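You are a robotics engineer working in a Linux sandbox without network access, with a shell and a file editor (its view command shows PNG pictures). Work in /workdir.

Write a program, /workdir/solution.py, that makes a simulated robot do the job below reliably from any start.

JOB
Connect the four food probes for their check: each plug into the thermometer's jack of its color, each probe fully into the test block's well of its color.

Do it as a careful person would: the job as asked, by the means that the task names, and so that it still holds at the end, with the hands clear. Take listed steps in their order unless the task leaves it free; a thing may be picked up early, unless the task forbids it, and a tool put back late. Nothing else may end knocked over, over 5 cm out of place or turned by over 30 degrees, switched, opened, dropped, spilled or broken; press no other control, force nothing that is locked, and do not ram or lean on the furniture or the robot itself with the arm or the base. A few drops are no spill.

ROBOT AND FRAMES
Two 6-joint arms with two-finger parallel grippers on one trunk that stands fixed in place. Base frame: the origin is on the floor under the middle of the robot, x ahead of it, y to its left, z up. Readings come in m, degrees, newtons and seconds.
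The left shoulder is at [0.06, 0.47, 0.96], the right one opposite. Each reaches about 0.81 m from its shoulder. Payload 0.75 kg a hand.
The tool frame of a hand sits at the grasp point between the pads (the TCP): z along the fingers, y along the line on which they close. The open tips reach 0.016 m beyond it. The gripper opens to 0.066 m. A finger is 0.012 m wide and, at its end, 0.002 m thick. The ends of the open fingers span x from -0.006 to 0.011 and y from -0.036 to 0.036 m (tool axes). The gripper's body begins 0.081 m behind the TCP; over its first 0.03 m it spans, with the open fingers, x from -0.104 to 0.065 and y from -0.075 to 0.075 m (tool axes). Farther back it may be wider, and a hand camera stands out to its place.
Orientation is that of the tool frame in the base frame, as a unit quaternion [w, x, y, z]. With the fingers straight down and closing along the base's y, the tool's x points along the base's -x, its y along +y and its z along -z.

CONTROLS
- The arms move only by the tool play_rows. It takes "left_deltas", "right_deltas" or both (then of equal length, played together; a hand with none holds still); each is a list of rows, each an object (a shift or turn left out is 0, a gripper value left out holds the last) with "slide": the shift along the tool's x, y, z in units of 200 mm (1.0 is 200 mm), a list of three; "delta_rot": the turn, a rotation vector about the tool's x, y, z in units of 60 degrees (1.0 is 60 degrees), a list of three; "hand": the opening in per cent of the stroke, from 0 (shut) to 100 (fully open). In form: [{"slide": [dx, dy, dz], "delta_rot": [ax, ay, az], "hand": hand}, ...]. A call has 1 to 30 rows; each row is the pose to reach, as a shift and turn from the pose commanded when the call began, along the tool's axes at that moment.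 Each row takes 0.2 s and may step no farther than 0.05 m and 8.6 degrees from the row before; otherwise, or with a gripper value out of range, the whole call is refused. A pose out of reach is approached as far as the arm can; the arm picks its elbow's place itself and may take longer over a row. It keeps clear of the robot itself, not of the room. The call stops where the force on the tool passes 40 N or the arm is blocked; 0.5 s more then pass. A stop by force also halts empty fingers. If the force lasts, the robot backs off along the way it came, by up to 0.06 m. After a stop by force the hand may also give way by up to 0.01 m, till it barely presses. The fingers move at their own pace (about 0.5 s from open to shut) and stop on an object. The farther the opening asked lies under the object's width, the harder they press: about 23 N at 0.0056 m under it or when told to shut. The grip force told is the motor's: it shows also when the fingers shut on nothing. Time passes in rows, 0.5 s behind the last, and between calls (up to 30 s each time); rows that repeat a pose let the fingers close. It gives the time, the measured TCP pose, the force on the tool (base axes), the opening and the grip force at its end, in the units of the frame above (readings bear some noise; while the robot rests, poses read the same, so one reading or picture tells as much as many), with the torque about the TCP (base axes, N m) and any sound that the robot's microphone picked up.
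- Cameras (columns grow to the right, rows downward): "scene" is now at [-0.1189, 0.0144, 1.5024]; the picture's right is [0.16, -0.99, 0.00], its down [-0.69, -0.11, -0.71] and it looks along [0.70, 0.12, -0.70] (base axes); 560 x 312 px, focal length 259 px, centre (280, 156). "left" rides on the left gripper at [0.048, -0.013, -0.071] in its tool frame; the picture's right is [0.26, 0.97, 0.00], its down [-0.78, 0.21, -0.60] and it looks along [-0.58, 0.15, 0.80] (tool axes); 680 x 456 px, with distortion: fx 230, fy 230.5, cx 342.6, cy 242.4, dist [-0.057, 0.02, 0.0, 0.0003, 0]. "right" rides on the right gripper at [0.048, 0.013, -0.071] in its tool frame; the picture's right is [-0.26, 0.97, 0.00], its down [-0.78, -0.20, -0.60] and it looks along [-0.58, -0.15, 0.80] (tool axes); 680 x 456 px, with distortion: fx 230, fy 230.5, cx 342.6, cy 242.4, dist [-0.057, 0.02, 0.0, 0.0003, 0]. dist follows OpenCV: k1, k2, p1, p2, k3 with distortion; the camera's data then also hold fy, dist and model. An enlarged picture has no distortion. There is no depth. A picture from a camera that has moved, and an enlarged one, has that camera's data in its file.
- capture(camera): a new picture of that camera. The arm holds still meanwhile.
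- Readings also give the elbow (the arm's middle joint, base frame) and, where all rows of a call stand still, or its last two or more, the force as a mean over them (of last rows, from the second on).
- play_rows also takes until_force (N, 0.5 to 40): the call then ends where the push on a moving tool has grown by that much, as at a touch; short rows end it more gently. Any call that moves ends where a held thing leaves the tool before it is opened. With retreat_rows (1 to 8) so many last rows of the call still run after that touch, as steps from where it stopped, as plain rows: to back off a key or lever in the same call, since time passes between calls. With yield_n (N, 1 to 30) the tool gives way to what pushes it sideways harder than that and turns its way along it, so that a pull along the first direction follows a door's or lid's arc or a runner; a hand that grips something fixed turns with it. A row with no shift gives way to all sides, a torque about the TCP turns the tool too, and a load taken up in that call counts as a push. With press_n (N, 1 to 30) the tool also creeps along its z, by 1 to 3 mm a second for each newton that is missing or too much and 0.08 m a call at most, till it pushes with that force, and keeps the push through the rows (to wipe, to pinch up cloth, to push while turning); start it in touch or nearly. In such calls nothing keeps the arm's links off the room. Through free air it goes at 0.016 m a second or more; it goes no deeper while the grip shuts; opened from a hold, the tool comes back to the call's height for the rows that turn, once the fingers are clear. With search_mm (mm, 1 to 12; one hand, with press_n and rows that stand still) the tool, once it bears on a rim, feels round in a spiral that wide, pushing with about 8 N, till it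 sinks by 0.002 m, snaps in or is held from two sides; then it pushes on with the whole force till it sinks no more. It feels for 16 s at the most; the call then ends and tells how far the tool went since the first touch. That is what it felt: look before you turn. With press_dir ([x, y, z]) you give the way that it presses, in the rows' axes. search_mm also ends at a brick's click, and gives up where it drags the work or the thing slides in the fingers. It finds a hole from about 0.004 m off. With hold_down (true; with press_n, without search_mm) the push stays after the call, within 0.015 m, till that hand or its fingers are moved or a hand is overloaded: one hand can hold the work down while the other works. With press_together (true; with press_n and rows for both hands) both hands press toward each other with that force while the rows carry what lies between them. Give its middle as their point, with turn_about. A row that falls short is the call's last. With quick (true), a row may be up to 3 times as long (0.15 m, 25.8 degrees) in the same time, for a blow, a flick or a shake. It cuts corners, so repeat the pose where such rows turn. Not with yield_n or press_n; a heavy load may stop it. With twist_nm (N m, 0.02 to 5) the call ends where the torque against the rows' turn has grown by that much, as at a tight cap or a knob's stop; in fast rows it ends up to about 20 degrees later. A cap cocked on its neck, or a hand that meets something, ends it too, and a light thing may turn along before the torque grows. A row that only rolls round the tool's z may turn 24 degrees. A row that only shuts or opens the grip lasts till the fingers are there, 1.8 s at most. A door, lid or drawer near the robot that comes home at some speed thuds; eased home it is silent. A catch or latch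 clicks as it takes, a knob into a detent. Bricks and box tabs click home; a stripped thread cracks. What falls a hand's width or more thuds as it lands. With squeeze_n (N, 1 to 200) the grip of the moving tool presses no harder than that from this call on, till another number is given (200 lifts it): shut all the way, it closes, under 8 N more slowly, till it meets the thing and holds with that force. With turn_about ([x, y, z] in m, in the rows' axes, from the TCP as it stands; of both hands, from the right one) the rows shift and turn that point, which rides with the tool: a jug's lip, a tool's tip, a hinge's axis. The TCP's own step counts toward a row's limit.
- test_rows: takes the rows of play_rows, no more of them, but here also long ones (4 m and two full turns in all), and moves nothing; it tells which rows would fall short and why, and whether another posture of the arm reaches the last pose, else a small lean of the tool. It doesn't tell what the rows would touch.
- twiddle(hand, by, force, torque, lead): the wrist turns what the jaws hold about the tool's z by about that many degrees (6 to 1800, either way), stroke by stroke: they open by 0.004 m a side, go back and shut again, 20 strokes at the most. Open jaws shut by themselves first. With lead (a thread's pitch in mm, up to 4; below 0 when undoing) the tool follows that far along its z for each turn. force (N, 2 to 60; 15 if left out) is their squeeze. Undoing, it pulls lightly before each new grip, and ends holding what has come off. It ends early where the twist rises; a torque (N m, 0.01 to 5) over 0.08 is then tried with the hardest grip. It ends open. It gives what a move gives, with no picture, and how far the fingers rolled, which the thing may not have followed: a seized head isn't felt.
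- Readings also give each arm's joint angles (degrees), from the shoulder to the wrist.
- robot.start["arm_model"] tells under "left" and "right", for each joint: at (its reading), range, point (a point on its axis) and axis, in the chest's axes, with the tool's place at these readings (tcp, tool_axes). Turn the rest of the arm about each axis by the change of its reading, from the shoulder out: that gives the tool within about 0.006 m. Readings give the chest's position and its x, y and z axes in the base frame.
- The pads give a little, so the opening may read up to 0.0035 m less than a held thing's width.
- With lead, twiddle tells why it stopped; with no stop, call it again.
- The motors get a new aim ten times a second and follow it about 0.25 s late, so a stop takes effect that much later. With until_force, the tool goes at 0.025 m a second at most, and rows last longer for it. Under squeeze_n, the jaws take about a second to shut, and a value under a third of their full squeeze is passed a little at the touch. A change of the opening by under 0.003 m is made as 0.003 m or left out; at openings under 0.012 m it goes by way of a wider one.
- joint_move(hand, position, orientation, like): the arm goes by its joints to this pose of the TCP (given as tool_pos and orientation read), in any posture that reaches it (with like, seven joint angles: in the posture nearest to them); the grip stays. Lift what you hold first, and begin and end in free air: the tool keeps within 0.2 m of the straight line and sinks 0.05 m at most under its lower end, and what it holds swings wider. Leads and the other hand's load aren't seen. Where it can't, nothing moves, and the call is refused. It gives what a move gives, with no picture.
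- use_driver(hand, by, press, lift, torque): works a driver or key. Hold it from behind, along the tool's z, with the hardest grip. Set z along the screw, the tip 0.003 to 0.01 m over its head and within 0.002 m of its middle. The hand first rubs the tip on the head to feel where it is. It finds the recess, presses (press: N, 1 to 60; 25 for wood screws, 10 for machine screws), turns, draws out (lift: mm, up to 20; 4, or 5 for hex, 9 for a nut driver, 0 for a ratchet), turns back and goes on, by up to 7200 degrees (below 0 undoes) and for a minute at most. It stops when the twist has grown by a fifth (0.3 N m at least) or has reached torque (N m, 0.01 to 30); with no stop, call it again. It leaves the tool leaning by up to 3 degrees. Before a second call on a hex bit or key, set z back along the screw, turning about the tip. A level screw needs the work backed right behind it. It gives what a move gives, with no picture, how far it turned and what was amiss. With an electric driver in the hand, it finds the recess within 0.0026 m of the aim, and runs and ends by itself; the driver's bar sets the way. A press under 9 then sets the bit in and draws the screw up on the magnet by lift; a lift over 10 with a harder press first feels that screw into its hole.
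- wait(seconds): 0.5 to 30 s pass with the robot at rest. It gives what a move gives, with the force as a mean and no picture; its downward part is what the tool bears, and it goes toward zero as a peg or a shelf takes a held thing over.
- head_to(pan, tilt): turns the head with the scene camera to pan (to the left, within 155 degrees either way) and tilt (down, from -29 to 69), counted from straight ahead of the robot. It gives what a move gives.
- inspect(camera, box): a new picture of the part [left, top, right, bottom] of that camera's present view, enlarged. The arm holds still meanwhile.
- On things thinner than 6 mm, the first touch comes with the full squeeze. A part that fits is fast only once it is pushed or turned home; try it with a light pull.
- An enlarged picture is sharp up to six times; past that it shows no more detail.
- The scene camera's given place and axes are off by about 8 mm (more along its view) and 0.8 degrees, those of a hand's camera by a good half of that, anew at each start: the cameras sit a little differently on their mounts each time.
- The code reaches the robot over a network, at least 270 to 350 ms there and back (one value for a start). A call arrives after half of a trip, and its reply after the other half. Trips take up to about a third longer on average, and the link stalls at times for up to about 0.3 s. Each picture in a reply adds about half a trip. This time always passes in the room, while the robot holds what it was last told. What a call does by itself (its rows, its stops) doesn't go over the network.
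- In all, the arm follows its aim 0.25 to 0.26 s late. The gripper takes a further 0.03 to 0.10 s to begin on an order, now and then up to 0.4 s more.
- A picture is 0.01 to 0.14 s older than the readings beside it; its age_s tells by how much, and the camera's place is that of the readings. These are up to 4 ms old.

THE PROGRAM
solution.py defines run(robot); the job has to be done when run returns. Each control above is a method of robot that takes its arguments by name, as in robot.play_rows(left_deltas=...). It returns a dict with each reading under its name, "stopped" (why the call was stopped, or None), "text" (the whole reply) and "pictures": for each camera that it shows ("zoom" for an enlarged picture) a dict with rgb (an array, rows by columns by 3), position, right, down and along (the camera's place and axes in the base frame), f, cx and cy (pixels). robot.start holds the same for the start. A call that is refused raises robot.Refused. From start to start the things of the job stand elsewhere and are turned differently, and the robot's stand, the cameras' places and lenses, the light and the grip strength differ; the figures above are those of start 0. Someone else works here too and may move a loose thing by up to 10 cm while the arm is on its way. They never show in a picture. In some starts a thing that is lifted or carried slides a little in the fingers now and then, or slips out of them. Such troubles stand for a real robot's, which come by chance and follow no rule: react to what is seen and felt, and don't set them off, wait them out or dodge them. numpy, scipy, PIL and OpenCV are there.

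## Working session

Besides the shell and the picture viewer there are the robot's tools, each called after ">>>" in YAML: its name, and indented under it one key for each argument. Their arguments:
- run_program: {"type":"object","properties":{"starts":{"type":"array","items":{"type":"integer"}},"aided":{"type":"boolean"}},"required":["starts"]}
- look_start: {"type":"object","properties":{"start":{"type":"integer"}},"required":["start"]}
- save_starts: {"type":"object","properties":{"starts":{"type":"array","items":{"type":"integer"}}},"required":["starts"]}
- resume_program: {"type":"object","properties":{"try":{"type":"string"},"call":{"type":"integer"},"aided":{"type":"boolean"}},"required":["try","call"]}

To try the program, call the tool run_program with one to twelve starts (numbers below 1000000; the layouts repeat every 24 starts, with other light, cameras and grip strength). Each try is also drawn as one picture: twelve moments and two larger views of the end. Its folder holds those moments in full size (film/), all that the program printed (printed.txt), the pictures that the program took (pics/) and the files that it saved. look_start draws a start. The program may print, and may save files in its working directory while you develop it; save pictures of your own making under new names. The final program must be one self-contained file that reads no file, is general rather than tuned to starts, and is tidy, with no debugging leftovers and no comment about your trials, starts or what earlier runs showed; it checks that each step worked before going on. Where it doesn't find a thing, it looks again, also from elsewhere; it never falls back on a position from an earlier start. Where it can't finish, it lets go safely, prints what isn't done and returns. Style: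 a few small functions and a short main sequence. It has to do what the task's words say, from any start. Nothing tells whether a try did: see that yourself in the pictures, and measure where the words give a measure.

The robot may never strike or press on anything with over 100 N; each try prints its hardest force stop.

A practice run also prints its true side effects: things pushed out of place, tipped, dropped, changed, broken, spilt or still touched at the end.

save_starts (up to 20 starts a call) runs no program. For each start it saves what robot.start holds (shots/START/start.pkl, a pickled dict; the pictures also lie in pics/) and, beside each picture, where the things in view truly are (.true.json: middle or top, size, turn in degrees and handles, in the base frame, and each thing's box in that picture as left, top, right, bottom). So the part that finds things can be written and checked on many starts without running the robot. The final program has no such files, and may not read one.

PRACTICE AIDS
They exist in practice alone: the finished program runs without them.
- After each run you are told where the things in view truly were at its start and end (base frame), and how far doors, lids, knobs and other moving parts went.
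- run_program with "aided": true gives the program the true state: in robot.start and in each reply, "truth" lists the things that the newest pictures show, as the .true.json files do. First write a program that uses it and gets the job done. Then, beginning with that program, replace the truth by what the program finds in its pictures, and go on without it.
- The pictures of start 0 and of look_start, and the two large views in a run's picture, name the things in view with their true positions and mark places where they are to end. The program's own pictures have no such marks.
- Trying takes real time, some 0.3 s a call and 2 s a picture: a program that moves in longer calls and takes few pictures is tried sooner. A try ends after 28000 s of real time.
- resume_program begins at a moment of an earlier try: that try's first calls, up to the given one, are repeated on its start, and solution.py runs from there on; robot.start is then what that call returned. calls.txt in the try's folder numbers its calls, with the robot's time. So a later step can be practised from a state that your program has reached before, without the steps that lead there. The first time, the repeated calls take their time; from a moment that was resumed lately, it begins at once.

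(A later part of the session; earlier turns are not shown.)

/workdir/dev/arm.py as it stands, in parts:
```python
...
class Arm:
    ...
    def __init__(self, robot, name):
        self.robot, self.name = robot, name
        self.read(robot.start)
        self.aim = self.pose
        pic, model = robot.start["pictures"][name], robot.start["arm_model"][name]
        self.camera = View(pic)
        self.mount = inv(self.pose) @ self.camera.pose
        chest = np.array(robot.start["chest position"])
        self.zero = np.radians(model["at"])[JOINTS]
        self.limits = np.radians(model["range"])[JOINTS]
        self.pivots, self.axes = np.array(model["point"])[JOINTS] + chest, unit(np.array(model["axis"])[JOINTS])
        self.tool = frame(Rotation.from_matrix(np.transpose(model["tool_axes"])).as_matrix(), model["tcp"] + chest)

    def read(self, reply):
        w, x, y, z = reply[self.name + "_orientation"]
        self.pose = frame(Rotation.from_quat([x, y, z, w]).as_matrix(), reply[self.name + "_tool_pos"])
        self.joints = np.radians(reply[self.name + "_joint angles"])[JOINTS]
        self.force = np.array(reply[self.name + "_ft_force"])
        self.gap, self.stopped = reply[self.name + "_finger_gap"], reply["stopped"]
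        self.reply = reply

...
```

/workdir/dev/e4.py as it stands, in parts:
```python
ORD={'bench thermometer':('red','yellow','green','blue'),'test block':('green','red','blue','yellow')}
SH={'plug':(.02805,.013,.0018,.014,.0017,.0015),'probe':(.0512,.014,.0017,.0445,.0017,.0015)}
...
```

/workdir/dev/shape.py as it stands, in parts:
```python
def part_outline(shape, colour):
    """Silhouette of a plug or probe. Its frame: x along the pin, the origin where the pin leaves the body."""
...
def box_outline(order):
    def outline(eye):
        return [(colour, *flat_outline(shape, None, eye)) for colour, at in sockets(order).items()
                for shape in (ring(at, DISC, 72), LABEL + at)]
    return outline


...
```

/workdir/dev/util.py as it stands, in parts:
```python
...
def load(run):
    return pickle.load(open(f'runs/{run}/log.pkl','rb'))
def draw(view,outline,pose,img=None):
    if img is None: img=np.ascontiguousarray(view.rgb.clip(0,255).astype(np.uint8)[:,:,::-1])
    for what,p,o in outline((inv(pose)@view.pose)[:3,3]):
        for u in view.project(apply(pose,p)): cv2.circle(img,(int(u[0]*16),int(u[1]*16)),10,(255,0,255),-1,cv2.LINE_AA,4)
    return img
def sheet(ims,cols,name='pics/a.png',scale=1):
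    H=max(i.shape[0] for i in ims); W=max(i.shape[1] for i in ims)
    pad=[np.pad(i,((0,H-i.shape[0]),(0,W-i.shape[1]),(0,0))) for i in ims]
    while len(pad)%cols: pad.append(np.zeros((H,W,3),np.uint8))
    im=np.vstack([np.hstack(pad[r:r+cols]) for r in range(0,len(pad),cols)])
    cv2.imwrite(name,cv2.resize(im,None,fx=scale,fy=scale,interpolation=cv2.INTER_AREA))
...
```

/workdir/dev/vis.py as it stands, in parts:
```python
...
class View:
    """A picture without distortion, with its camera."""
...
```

```bash
cd /workdir; cut -c1-220 $(ls -d runs/*/ | tail -1)printed.txt
```

```text
touch t 7.4 pos [0.3027 0.2835 0.9261] err [0. 0. 0.] [0.09 0.24 0.34] F [-0.8  0.5  4.8] gap 0.0347 stopped in row 7 (left hand): the force on the tool changed by as much as was asked; the commanded pose now lies on the
H [-2.55 -0.5   1.26] [ 1.94  0.8  -0.5 ] {np.str_('yellow'): np.float64(0.75)}
servo t 16.5 pos [0.4104 0.2192 0.9459] err [-4.47  0.21 -2.34] [ 0.68  0.55 -0.09] F [-2.9  3.  -0.6] gap 0.0122  
0.31126952
  inhand [-0.07  0.12  0.08] [ 0.67 -0.32  0.16] 0.76 0.52
  tip [-17.56   5.42  -4.69] [-0.53  2.5   5.62]
servo t 19.8 pos [0.4165 0.2144 0.9496] err [-4.68 -0.42 -2.5 ] [0.62 0.94 0.13] F [-3.7  2.6 -0.9] gap 0.0122  
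  inhand [0.07 0.14 0.07] [ 0.32 -0.57  0.12] 0.92 0.79
  tip [-10.32  -2.54   0.46] [-0.83  0.27  0.96]
servo t 22.8 pos [0.4232 0.2164 0.9491] err [-4.6  -0.5  -2.75] [0.39 0.84 0.07] F [-4.5  2.9 -0.5] gap 0.012  
  inhand [0.05 0.15 0.06] [ 0.13 -0.56  0.08] 0.92 0.74
  tip [-3.51 -1.35 -0.12] [-1.17 -0.13  0.15]
servo t 26.0 pos [0.423  0.218  0.9498] err [-4.52 -0.36 -2.24] [0.5  0.92 0.1 ] F [-3.9  1.7 -1.1] gap 0.012  
  inhand [ 0.16  0.17 -0.08] [ 0.22 -0.63  0.1 ] 0.88 0.7
  tip [-4.02  0.26  0.15] [-1.01 -0.06  0.05]
push t 29.2 pos [0.4263 0.2174 0.9495] err [-4.19 -0.56 -2.65] [0.5  0.92 0.1 ] F [-4.7  1.7 -0.9] gap 0.012  
push t 31.4 pos [0.4292 0.2177 0.9497] err [-4.26  0.14 -2.56] [0.5  0.92 0.1 ] F [-4.1  2.6 -1.6] gap 0.012  
  part [-12.21  -0.05   0.15] [-1.53 -0.1  -0.38] inhand [ 0.1   0.14 -0.03] [-0.21 -0.83 -0.11] [('yellow plug', [0.438, 0.219, 0.941]), ('bench thermometer', [0.5, 0.2, 0.938])]
push t 34.1 pos [0.4309 0.2174 0.9488] err [-5.53  0.23 -3.57] [0.74 1.14 0.21] F [-6.3  4.3  0.3] gap 0.012  
push t 36.1 pos [0.4319 0.2172 0.9492] err [-7.51  0.42 -3.29] [0.89 1.59 0.32] F [-8.8  5.9  0.1] gap 0.012  
  part [-9.37 -0.04 -0.55] [-1.57  0.61 -0.41] inhand [ 0.2  0.2 -0.2] [-0.46 -0.77 -0.08] [('yellow plug', [0.441, 0.219, 0.94]), ('bench thermometer', [0.5, 0.2, 0.938])]
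push t 38.9 pos [0.435  0.2168 0.9488] err [-7.38  0.4  -3.8 ] [0.88 1.6  0.55] F [-9.   4.8  0.3] gap 0.012  
push t 40.7 pos [0.4361 0.2169 0.949 ] err [-9.25  0.87 -3.72] [1.13 1.81 0.55] F [-13.    6.5   1. ] gap 0.012  
  part [-5.65 -0.16 -0.54] [-1.5   1.11  0.06] inhand [ 0.1   0.31 -0.07] [-0.61 -0.61  0.21] [('yellow plug', [0.444, 0.219, 0.94]), ('bench thermometer', [0.5, 0.2, 0.938])]
push t 43.4 pos [0.4369 0.2164 0.9487] err [-11.43   0.75  -4.13] [1.26 2.15 0.55] F [-15.2   8.8   2.7] gap 0.012  
push t 45.2 pos [0.4383 0.2154 0.9476] err [-13.     0.12  -5.35] [1.52 2.59 0.54] F [-16.8   8.4   1.2] gap 0.0122  
  part [-4.88 -0.41 -0.59] [-1.48  1.09  1.33] inhand [-0.5   0.8   1.48] [-0.94 -1.3   1.72] [('yellow plug', [0.446, 0.217, 0.94]), ('bench thermometer', [0.501, 0.199, 0.938])]
push t 48.1 pos [0.4408 0.214  0.9473] err [-13.48  -0.91  -5.76] [1.41 2.6  0.43] F [-16.6   8.6  -0.2] gap 0.0122  
push t 49.9 pos [0.447  0.2126 0.9472] err [-10.25  -1.95  -5.97] [ 1.03  2.04 -0.03] F [-9.   3.8 -1.7] gap 0.012  
  part [ 0.71 -5.29  3.16] [-2.14 -1.21  0.79] inhand [-0.62  0.54  1.3 ] [-0.53 -1.47  0.99] [('yellow plug', [0.455, 0.214, 0.939]), ('bench thermometer', [0.51, 0.196, 0.938])]
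push t 52.5 pos [0.4513 0.2116 0.9475] err [-8.93 -2.55 -5.69] [ 0.91  1.82 -0.02] F [-9.5  5.4 -0.9] gap 0.012  
push t 54.5 pos [0.454  0.211  0.9474] err [-9.2  -2.75 -5.82] [ 0.91  1.82 -0.02] F [-9.9  4.2 -3. ] gap 0.012  
  part [ 6.65 -5.14  6.14] [-1.86 -2.16 -0.44] inhand [-0.64  0.33  1.26] [-0.25 -1.48  0.44] [('yellow plug', [0.462, 0.213, 0.939]), ('bench thermometer', [0.516, 0.194, 0.938])]
push t 57.3 pos [0.4567 0.2107 0.9474] err [-9.48 -2.69 -5.81] [ 0.91  1.82 -0.02] F [-10.5   5.1  -2. ] gap 0.012  
push t 59.2 pos [0.4588 0.2103 0.9475] err [-10.36  -2.73  -5.7 ] [ 0.91  1.93 -0.14] F [-10.6   4.7  -2.7] gap 0.012  
  part [12.1  -5.77  6.38] [-0.63 -2.59 -1.03] inhand [-0.65  0.31  1.29] [ 0.04 -1.89  0.42] [('yellow plug', [0.467, 0.212, 0.939]), ('bench thermometer', [0.521, 0.192, 0.938])]
touch t 72.1 pos [ 0.3145 -0.2096  0.9269] err [0. 0. 0.] [ 0.    0.16 -0.  ] F [-0.2 -0.8  2.2] gap 0.035 stopped in row 6 (right hand): the force on the tool changed by as much as was asked; the commanded pose now lies
H [ 1.09  2.14 -3.31] [-1.3  -1.86 -0.46] {np.str_('yellow'): np.float64(0.8724489795918368)}
servo t 81.4 pos [ 0.3815 -0.1333  0.951 ] err [-2.8  -0.73 -1.81] [-0.91  0.77 -0.03] F [-4.2 -3.8 -1.7] gap 0.0131  
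0.15625
  inhand [ 1.32 -1.2  -1.43] [-4.9  -1.28 -0.43] 0.91 0.07
  tip [-34.68  -1.45  -8.54] [-4.33 -0.63 -2.5 ]
servo t 84.6 pos [ 0.4048 -0.1316  0.9599] err [-4.21  0.14 -2.28] [-0.93  0.85  0.05] F [-6.4 -5.5 -0.6] gap 0.0131  
  inhand [-0.02 -0.14 -0.05] [-0.34  0.98 -0.39] 0.9 0.04
  tip [-10.36   3.33   0.55] [0.22 2.52 0.31]
servo t 87.8 pos [ 0.4046 -0.1333  0.9557] err [-10.3    1.    -3.05] [-1.27  1.66 -0.43] F [-12.6  -8.2   0.4] gap 0.0131  
  inhand [-0.09 -0.64  0.52] [ 1.09 -0.19 -1.32] 0.84 0.54
  tip [-2.91  1.14  6.06] [-3.51  1.71  0.85]
servo t 91.2 pos [ 0.4042 -0.1316  0.9475] err [-9.37  2.57 -3.32] [-1.03  1.53  0.1 ] F [-8.5 -5.2 -1.3] gap 0.0131  
  inhand [ 0.35 -0.99  0.58] [-1.08 -2.78 -1.14] 0.78 0.68
  tip [1.96 0.51 0.29] [-4.69 -3.69  2.33]
servo t 94.5 pos [ 0.4047 -0.1324  0.9516] err [-3.66 -0.12 -2.82] [-0.77  0.85  0.07] F [-5.  -4.8 -0.8] gap 0.0131  
  inhand [ 0.87 -1.97 -0.63] [-5.59 -0.59 -2.  ] 0.84 0.45
  tip [-1.47 -4.37  1.19] [-15.58   0.24   1.75]
servo t 98.2 pos [ 0.4028 -0.1256  0.9514] err [-3.25  0.02 -2.34] [-0.72  0.97 -0.02] F [-4.8 -4.5 -1.3] gap 0.0131  
  inhand [ 0.78 -1.66 -0.53] [-5.71 -0.5  -1.58] 0.81 0.73
  tip [ 0.31  0.03 -1.81] [-9.34  1.27 -1.2 ]
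servo t 101.6 pos [ 0.398  -0.1274  0.9516] err [-3.28 -0.21 -2.43] [-0.83  0.68  0.09] F [-3.8 -4.4 -1.2] gap 0.013  
  inhand [ 1.6  -1.74 -1.17] [-5.25 -0.58 -1.41] 0.84 0.61
  tip [-3.05 -0.02 -0.3 ] [-8.85 -0.38  0.25]
push t 105.3 pos [ 0.4025 -0.1278  0.9524] err [-2.78 -0.6  -1.68] [-0.83  0.68  0.09] F [-4.  -3.1 -0.8] gap 0.013  
push t 107.3 pos [ 0.4042 -0.1271  0.9516] err [-5.08  0.11 -2.54] [-0.94  0.91 -0.02] F [-5.9 -4.9 -0.9] gap 0.013  
  part [-43.5    1.3    1.46] [-1.94 -0.71  0.65] inhand [-0.13 -0.46  1.02] [ 1.71 -1.38 -0.86] [('yellow probe', [0.423, -0.132, 0.943]), ('test block', [0.511, -0.074, 0.938])]
push t 110.5 pos [ 0.4045 -0.1265  0.9519] err [-8.78  0.72 -2.3 ] [-1.28  1.37 -0.49] F [-10.5  -7.8   0.8] gap 0.013  
push t 112.5 pos [ 0.4046 -0.1244  0.9506] err [-12.68   2.83  -3.67] [-1.4   2.06 -0.82] F [-15.1  -9.4   0.7] gap 0.0131  
  part [-43.31   2.54   0.83] [-1.9  -0.17 -1.49] inhand [-0.57 -1.22  1.85] [ 1.59 -1.96 -2.6 ] [('yellow probe', [0.423, -0.13, 0.943]), ('test block', [0.511, -0.074, 0.938])]
push t 115.6 pos [ 0.405  -0.1233  0.9494] err [-16.28   3.96  -4.94] [-1.52  2.4  -0.82] F [-16.8 -10.8  -0.5] gap 0.0134  
push t 117.9 pos [ 0.4084 -0.1213  0.9494] err [-16.88   5.99  -5.  ] [-1.41  2.4  -0.82] F [-16.4  -9.1  -0.7] gap 0.0138  
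  part [-42.68   5.57  -0.36] [-4.47 -3.17 -4.73] inhand [-0.48 -2.78  1.81] [-1.16 -5.14 -4.87] [('yellow probe', [0.426, -0.127, 0.942]), ('test block', [0.513, -0.074, 0.938])]
push t 120.9 pos [ 0.4113 -0.1209  0.9493] err [-17.98   6.36  -5.17] [-1.41  2.4  -0.82] F [-15.9  -7.9  -1.1] gap 0.0141  
push t 123.0 pos [ 0.4152 -0.1182  0.948 ] err [-18.08   9.02  -6.53] [-1.24  2.49  1.36] F [-11.   -4.6  -4.1] gap 0.013  
  part [-41.83  11.8   -0.53] [-4.68 -0.34  0.48] inhand [-2.73 -0.56  3.56] [-1.51 -2.48 -1.82] [('yellow probe', [0.432, -0.122, 0.942]), ('test block', [0.519, -0.068, 0.938])]
push t 125.9 pos [ 0.4168 -0.1159  0.9478] err [-20.48  11.27  -6.8 ] [-1.24  2.6   1.6 ] F [-15.1  -5.9  -4.4] gap 0.013  
push t 128.2 pos [ 0.419  -0.1139  0.9469] err [-22.28  13.22  -7.77] [-1.15  2.59  2.52] F [-13.5  -4.4  -4.7] gap 0.013  
  part [-40.74  18.96  -0.95] [-5.54 -0.71  1.49] inhand [-2.98 -0.58  4.04] [-2.04 -3.16 -1.95] [('yellow probe', [0.434, -0.117, 0.942]), ('test block', [0.523, -0.064, 0.938])]
push t 131.2 pos [ 0.42   -0.1114  0.9465] err [-25.28  15.68  -8.24] [-1.27  2.93  2.52] F [-16.   -6.2  -3.6] gap 0.013  
push t 133.4 pos [ 0.4202 -0.1101  0.9458] err [-29.08  16.95  -9.02] [-1.51  3.27  2.4 ] F [-21.7  -9.7  -2.8] gap 0.013  
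  part [-42.66  20.95  -0.4 ] [-5.78 -0.59  0.54] inhand [-3.53 -0.91  4.45] [-1.59 -4.14 -2.77] [('yellow probe', [0.435, -0.114, 0.941]), ('test block', [0.524, -0.063, 0.938])]
push t 136.5 pos [ 0.4208 -0.1089  0.9446] err [-32.47  18.11 -10.32] [-1.74  3.73  2.29] F [-24.1 -10.8  -3.6] gap 0.0131  
push t 138.6 pos [ 0.4216 -0.1073  0.9429] err [-35.67  19.67 -12.13] [-1.97  4.19  2.17] F [-25.9 -12.2  -4.7] gap 0.0134  
  part [-37.4   21.42  -6.88] [-4.97  1.14 -0.68] inhand [-2.84 -1.63  3.31] [ 0.38 -2.42 -4.11] [('yellow probe', [0.435, -0.112, 0.939]), ('test block', [0.524, -0.063, 0.938])]
push t 141.5 pos [ 0.4224 -0.1058  0.9412] err [-38.87  21.16 -13.87] [-2.21  4.64  2.17] F [-29.5 -14.1  -6.3] gap 0.0138  
push t 143.8 pos [ 0.424  -0.1033  0.942 ] err [-41.27  23.66 -13.11] [-2.1   4.76  2.17] F [-31.2 -14.4  -5.3] gap 0.0142  
  part [-38.65  24.43  -8.59] [-3.04  2.68 -3.72] inhand [-4.06 -2.88  1.44] [ 2.63 -1.75 -7.  ] [('yellow probe', [0.435, -0.108, 0.938]), ('test block', [0.524, -0.063, 0.938])]
push t 146.6 pos [ 0.4304 -0.1025  0.9429] err [-38.87  24.45 -12.29] [-1.62  4.31  1.72] F [-26.5 -12.2  -4.4] gap 0.0142  
push t 148.8 pos [ 0.4331 -0.1019  0.9432] err [-40.17  25.04 -12.06] [-1.97  4.65  1.72] F [-30.9 -14.3  -3.2] gap 0.0142  
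  part [-26.65  25.24  -4.79] [-4.47  3.84 -4.37] inhand [-0.77 -3.4   3.82] [ 1.11 -0.6  -7.4 ] [('yellow probe', [0.435, -0.108, 0.938]), ('test block', [0.524, -0.063, 0.938])]
```

```bash
cd /workdir; cat > an6.py <<'E'
for f in ('vis','shape','util'): exec(open(f'dev/{f}.py').read())
exec(open('dev/e4.py').read())
L=load('009_start0'); ims=[]
for i,(name,kw,r,aim) in enumerate(L):
    if 'tag' in r or name=='capture': print(i,r.get('tag'),end='; ')
def pic(i,over=True):
    name,kw,r,aim=L[i]; v=View(r['pictures']['zoom']); im=np.ascontiguousarray(r['pictures']['zoom']['rgb'][:,:,::-1])
    if over and 'box' in r:
        kind,box=('plug','bench thermometer') if kw['camera']=='left' else ('probe','test block')
        draw(v,box_outline(ORD[box]),r['box'],im); draw(v,part_outline(SH[kind],'yellow'),r['fit'],im)
    cv2.putText(im,str(i),(3,20),0,.7,(255,255,0),2); return im
idx={t:[i for i,l in enumerate(L) if l[2].get('tag')==t] for t in ('servo','tip','push')}; sc=[i for i,l in enumerate(L) if l[0]=='capture']
sheet([pic(idx['servo'][3]),pic(idx['tip'][0]),pic(idx['push'][3],False),pic(idx['servo'][4]),pic(idx['tip'][1]),pic(sc[1])],3,scale=.8)
E
rm pics/a.png; python3 an6.py
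```

```text
2 part; 7 held; 10 servo; 12 servo; 14 servo; 16 servo; 17 tip; 20 push; 23 push; 26 push; 29 push; 32 push; 35 push; 38 push; 41 None; 44 part; 49 held; 52 servo; 54 servo; 56 servo; 58 servo; 60 servo; 62 servo; 64 servo; 65 tip; 68 push; 71 push; 74 push; 77 push; 80 push; 83 push; 86 push; 89 push; 92 push; 95 None; 
```

View /workdir/pics/a.png

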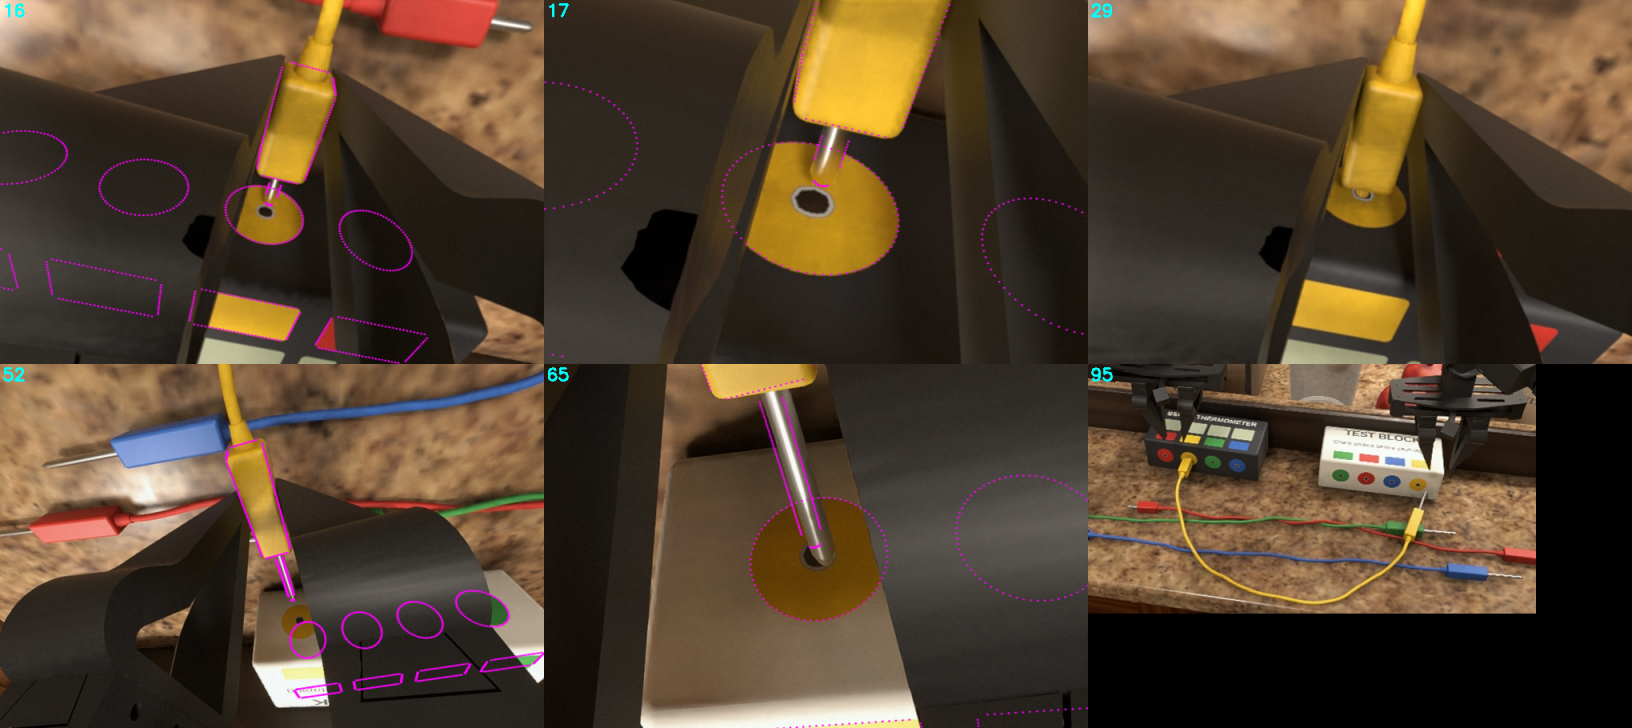

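```bash
cd /workdir; cat > an7.py <<'E'
for f in ('vis','shape','util'): exec(open(f'dev/{f}.py').read())
ims=[]
L=load('007_start21')
for name,kw,r,cmd in L:
    if r.get('tag')=='fingers':
        p=r['pictures']['zoom']; im=(255*(p['rgb'][:,:,::-1]/255)**.55).astype(np.uint8).copy(); ims.append(im)
sheet(ims,3,scale=.9)
E
rm pics/a.png; python3 an7.py
```

```text
(no output)
```

View /workdir/pics/a.png

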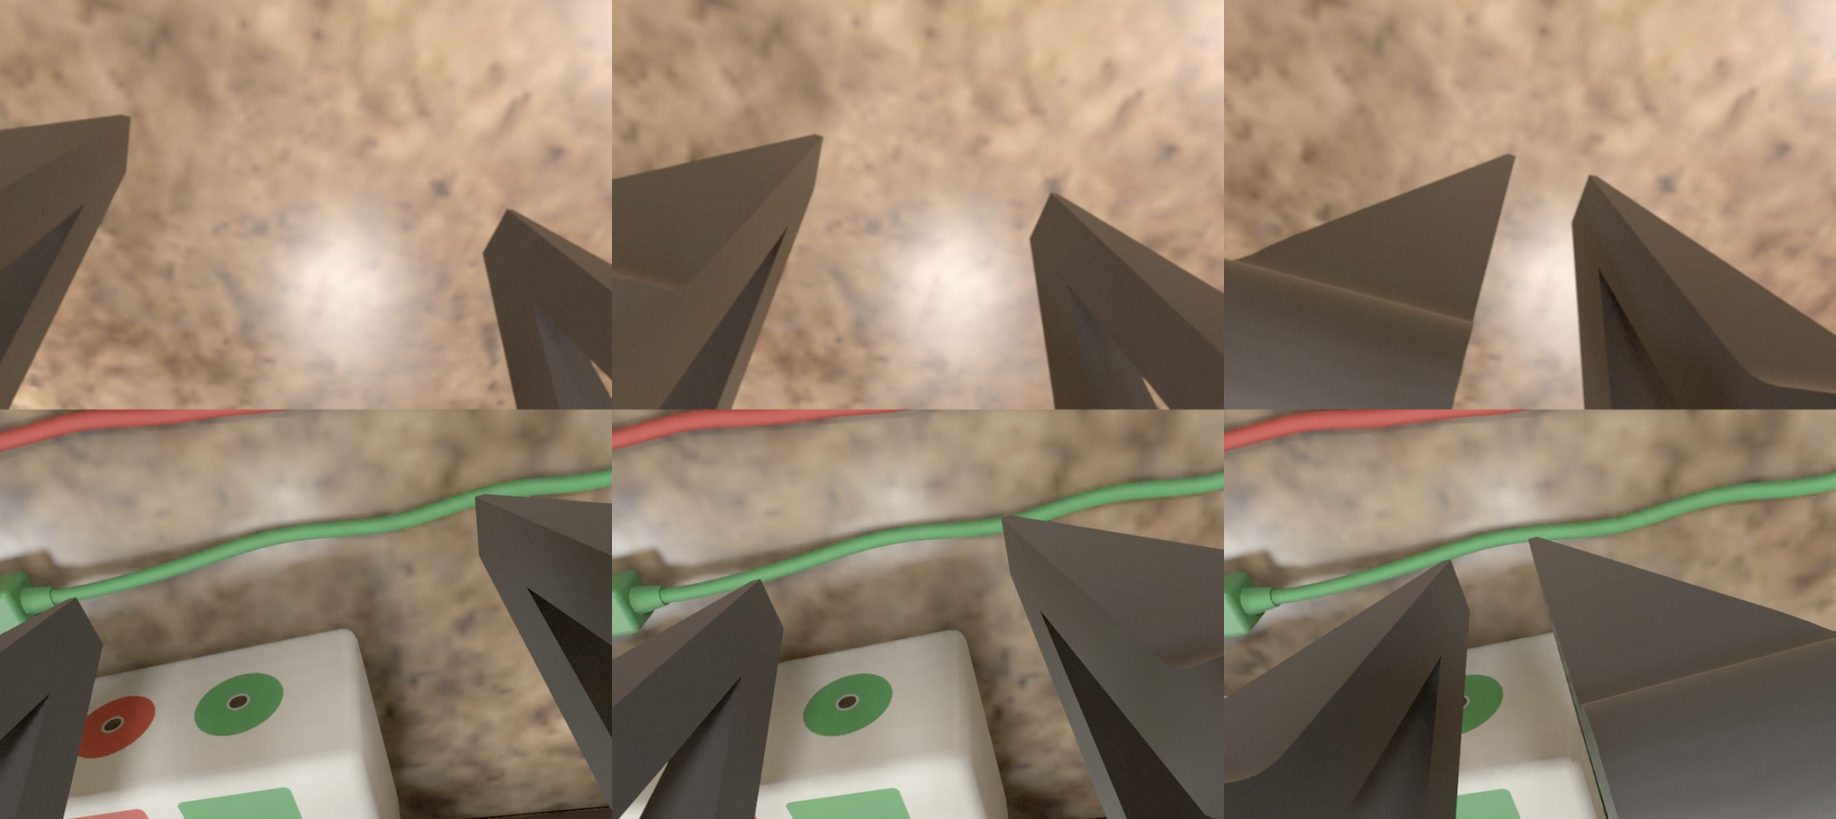

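```bash
cd /workdir; ls; ls dev runs; wc -l dev/*.py; cat dev/vis.py
```

```text
an1.py
an2.py
an3.py
an4.py
an5.py
an6.py
an7.py
dev
m.py
mont.py
pics
runs
shots
show.py
solution.py
start0
dev:
arm.py
e1.py
e2.py
e3.py
e4.py
kin.py
lib0.py
shape.py
util.py
vis.py

runs:
002_start1
004_start0
005_start0
006_start0
007_start1
007_start13
007_start21
007_start7
008_start0
009_start0
   95 dev/arm.py
   25 dev/e1.py
   34 dev/e2.py
   32 dev/e3.py
   50 dev/e4.py
   21 dev/kin.py
   56 dev/lib0.py
   54 dev/shape.py
   17 dev/util.py
  194 dev/vis.py
  578 total
import cv2
import numpy as np
from scipy.ndimage import map_coordinates
from scipy.spatial.transform import Rotation

COLOURS = ("green", "red", "blue", "yellow")
X, Y, Z = np.eye(3)
GAMMA = 1.6


def unit(v):
    return v / np.linalg.norm(v, axis=-1, keepdims=True)


def frame(turn=(0, 0, 0), shift=(0, 0, 0)):
    """A pose as a 4 x 4 matrix, from a rotation (matrix or vector) and a place."""
    T = np.eye(4)
    turn = np.asarray(turn, float)
    T[:3, :3] = turn if turn.ndim == 2 else Rotation.from_rotvec(turn).as_matrix()
    T[:3, 3] = shift
    return T


def inv(T):
    return frame(T[:3, :3].T, -T[:3, :3].T @ T[:3, 3])


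def apply(T, points):
    return np.asarray(points) @ T[:3, :3].T + T[:3, 3]


def twist(T):
    """Shift and rotation vector of a pose."""
    return np.r_[T[:3, 3], Rotation.from_matrix(T[:3, :3]).as_rotvec()]


def ramp(v, low, high):
    return np.clip((v - low) / (high - low), 0, 1)


class View:
    """A picture without distortion, with its camera."""

    def __init__(self, pic):
        axes = np.c_[pic["right"], pic["down"], pic["along"]]
        self.pose = frame(Rotation.from_matrix(axes).as_matrix(), pic["position"])
        self.eye = self.pose[:3, 3]
        self.f, self.centre = pic["f"], np.array([pic["cx"], pic["cy"]]) - 0.5
        self.rgb = cv2.GaussianBlur(np.asarray(pic["rgb"], np.float32), (0, 0), 0.8)
        self.light = cv2.GaussianBlur((np.asarray(pic["rgb"], np.float32) / 255) ** GAMMA, (0, 0), 0.8)
        self.size = np.array(self.rgb.shape[1::-1])
        self.masks = {}

    def project(self, points):
        q = apply(inv(self.pose), points)
        return self.centre + self.f * q[..., :2] / np.maximum(q[..., 2:], 1e-3)

    def on_plane(self, pixels, point, normal=Z):
        flat = (np.asarray(pixels) - self.centre) / self.f
        rays = np.concatenate([flat, np.ones_like(flat[..., :1])], -1) @ self.pose[:3, :3].T
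        return self.eye + rays * ((point - self.eye) @ normal / (rays @ normal))[..., None]

    def mask(self, what):
        """How much each pixel looks like a colour, steel or a finger, from 0 to 1."""
        if what not in self.masks:
            r, g, b = np.moveaxis(self.rgb, -1, 0)
            top = self.rgb.max(-1) + 12
            if what == "red":
                m = ramp((r - g - 1.5 * np.abs(g - b)) / top, 0.15, 0.35)
            elif what == "yellow":
                m = ramp((np.minimum(r, g) - b - 2 * np.maximum(g - r, 0)) / top, 0.32, 0.48)
            elif what == "green":
                m = ramp((g - np.maximum(r, b)) / top, 0.05, 0.2)
            elif what == "blue":
                m = ramp((b - 0.5 * (r + g)) / top, 0.1, 0.28)
            elif what == "steel":
                m = 1 - ramp((top - 12 - self.rgb.min(-1)) / top, 0.2, 0.75)
            else:
                m = 1 - ramp(np.log(top), np.log(40), np.log(160))
            self.masks[what] = m.astype(np.float32)
        return self.masks[what]

    def sample(self, image, pixels):
        pixels = np.asarray(pixels, np.float32)
        return cv2.remap(image, pixels[..., 0], pixels[..., 1], cv2.INTER_LINEAR, borderMode=cv2.BORDER_REPLICATE)

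    def holds(self, pixels, margin=0):
        return np.all((pixels >= margin) & (pixels <= self.size - 1 - margin), -1)


def flat_outline(corners, normal, eye, step=0.001):
    """Points along a flat shape's rim, with the outward normals as seen from the eye."""
    points, outs = [], []
    for a, b in zip(corners, np.roll(corners, -1, 0)):
        n = max(1, int(np.linalg.norm(b - a) / step))
        t = (np.arange(n) + 0.5) / n
        if n > 4:
            t = t[1:-1]
        p = a + t[:, None] * (b - a)
        out = unit(np.cross(b - a, p - eye))
        points.append(p)
        outs.append(out * np.sign(np.sum(out * (p - corners.mean(0)), 1))[:, None])
    return np.vstack(points), np.vstack(outs)


def bar_outline(low, high, radius, eye, step=0.0007):
    """The same for the silhouette of a box with rounded edges."""
    low, high = np.add(low, radius), np.subtract(high, radius)
    points, outs = [], []
    for i, j, k in ((0, 1, 2), (1, 2, 0), (2, 0, 1)):
        for sj, sk in ((-1, -1), (-1, 1), (1, -1), (1, 1)):
            p = np.zeros((int((high[i] - low[i]) / step), 3))
            p[:, i] = np.linspace(low[i], high[i], len(p))
            p[:, j], p[:, k] = (high if sj > 0 else low)[j], (high if sk > 0 else low)[k]
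            for side in (-1, 1):
                out = side * unit(np.cross(np.eye(3)[i], p - eye))
                rim = (out[:, j] * sj >= 0) & (out[:, k] * sk >= 0)
                points.append((p + radius * out)[rim])
                outs.append(out[rim])
    return np.vstack(points), np.vstack(outs)


def find_edges(view, pixels, normals, what, reach):
    """For each outline point, how far along its normal the picture's edge lies, and how clear it is."""
    steps = np.arange(-reach - 4, reach + 5)
    grid = pixels[:, None] + normals[:, None] * steps[:, None]
    rgb, inside = view.sample(view.light, grid), view.sample(view.mask(what), grid)
    slope = np.linalg.norm(rgb[:, 5:-3] - rgb[:, 3:-5], axis=-1) / (rgb.max((1, 2))[:, None] + 0.02)
    drop = np.maximum(inside[:, :-8] + inside[:, 1:-7] - inside[:, 7:-1] - inside[:, 8:], 0) / 2
    score = slope * drop * np.exp(-0.7 * (steps[4:-4] / reach) ** 2)
    best, row = score.argmax(1).clip(1, 2 * reach - 1), np.arange(len(score))
    a, b, c = (slope[row, best + i] for i in (-1, 0, 1))
    fine = np.clip((c - a) / (2 * np.maximum(2 * b - a - c, 1e-6)), -0.7, 0.7)
    clear = ramp(drop[row, best], 0.05, 0.4) * ramp(b, 0.01, 0.06)
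    return best - reach + fine, clear * view.holds(grid[row, best + 4], 4)


def fit(views, outline, guess, spread, reaches=(24, 16, 10, 6, 4, 3, 3), trace=None):
    """Move a model till its outline lies on the pictures' edges.

    outline(eye) lists (kind, points, outward normals) in the model's frame; spread is the guess's
    uncertainty. Gives the pose and, for each kind, the share of its outline that was found.
    """
    pose, spread = guess.copy(), np.asarray(spread, float)
    for reach in reaches:
        rows, gaps, weights, kinds = [], [], [], []
        for view in views:
            camera = inv(pose) @ view.pose
            for what, points, outs in outline(camera[:3, 3]):
                if not len(points):
                    continue
                pixels = view.project(apply(pose, points))
                normals = outs @ camera[:3, :2]
                gain = view.f / ((points - camera[:3, 3]) @ camera[:3, 2]) / np.linalg.norm(normals, axis=1)
                gap, clear = find_edges(view, pixels, unit(normals), what, reach)
                rows.append(gain[:, None] * np.c_[outs, np.cross(points, outs)])
                gaps.append(gap)
                weights.append(clear)
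                kinds += [what] * len(gap)
                if trace is not None and reach == reaches[-1]:
                    trace.append((view, what, pixels, unit(normals), gap, clear))
        rows, gaps, weights = np.vstack(rows), np.concatenate(gaps), np.concatenate(weights)
        step, off = np.zeros(6), twist(inv(guess) @ pose)
        for scale in (0.6, 0.4, 0.3, 0.22, 0.22):
            w = weights / (1 + ((gaps - rows @ step) / (scale * reach + 0.2)) ** 2) ** 2 / (1 + 0.3 * reach) ** 2
            step = np.linalg.solve((rows.T * w) @ rows + np.diag(spread ** -2), (rows.T * w) @ gaps - off / spread ** 2)
        pose = pose @ frame(step[3:], step[:3])
    found = (weights > 0.3) & (np.abs(gaps - rows @ step) < 1.5)
    kinds = np.array(kinds)
    return pose, {what: found[kinds == what].mean() for what in set(kinds)}


def seek(view, marks, guess, span, step, yaws):
    """Slide and turn a model over the counter to where its marks match the picture best.

    marks lists (kind, points, weight). Gives the pose and its score, 1 being a full match.
    """
    line = np.arange(-span, span + step / 2, step)
    shifts = np.stack(np.meshgrid(line, line, [0.0]), -1).reshape(-1, 1, 3)
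    best, top = guess, -np.inf
    for yaw in yaws:
        pose = frame(frame(Z * np.radians(yaw))[:3, :3] @ guess[:3, :3], guess[:3, 3])
        score = 0
        for what, points, weight in marks:
            pixels = view.project(apply(pose, points) + shifts)
            score = score + weight * np.where(view.holds(pixels), view.sample(view.mask(what), pixels), 0.5).mean(1)
        if score.max() > top:
            best, top = frame(shift=shifts[score.argmax(), 0]) @ pose, score.max()
    return best, top


def ring(centre, radius, n):
    a = np.arange(n) * 2 * np.pi / n
    return centre + radius * np.c_[0 * a, np.cos(a), np.sin(a)]
```

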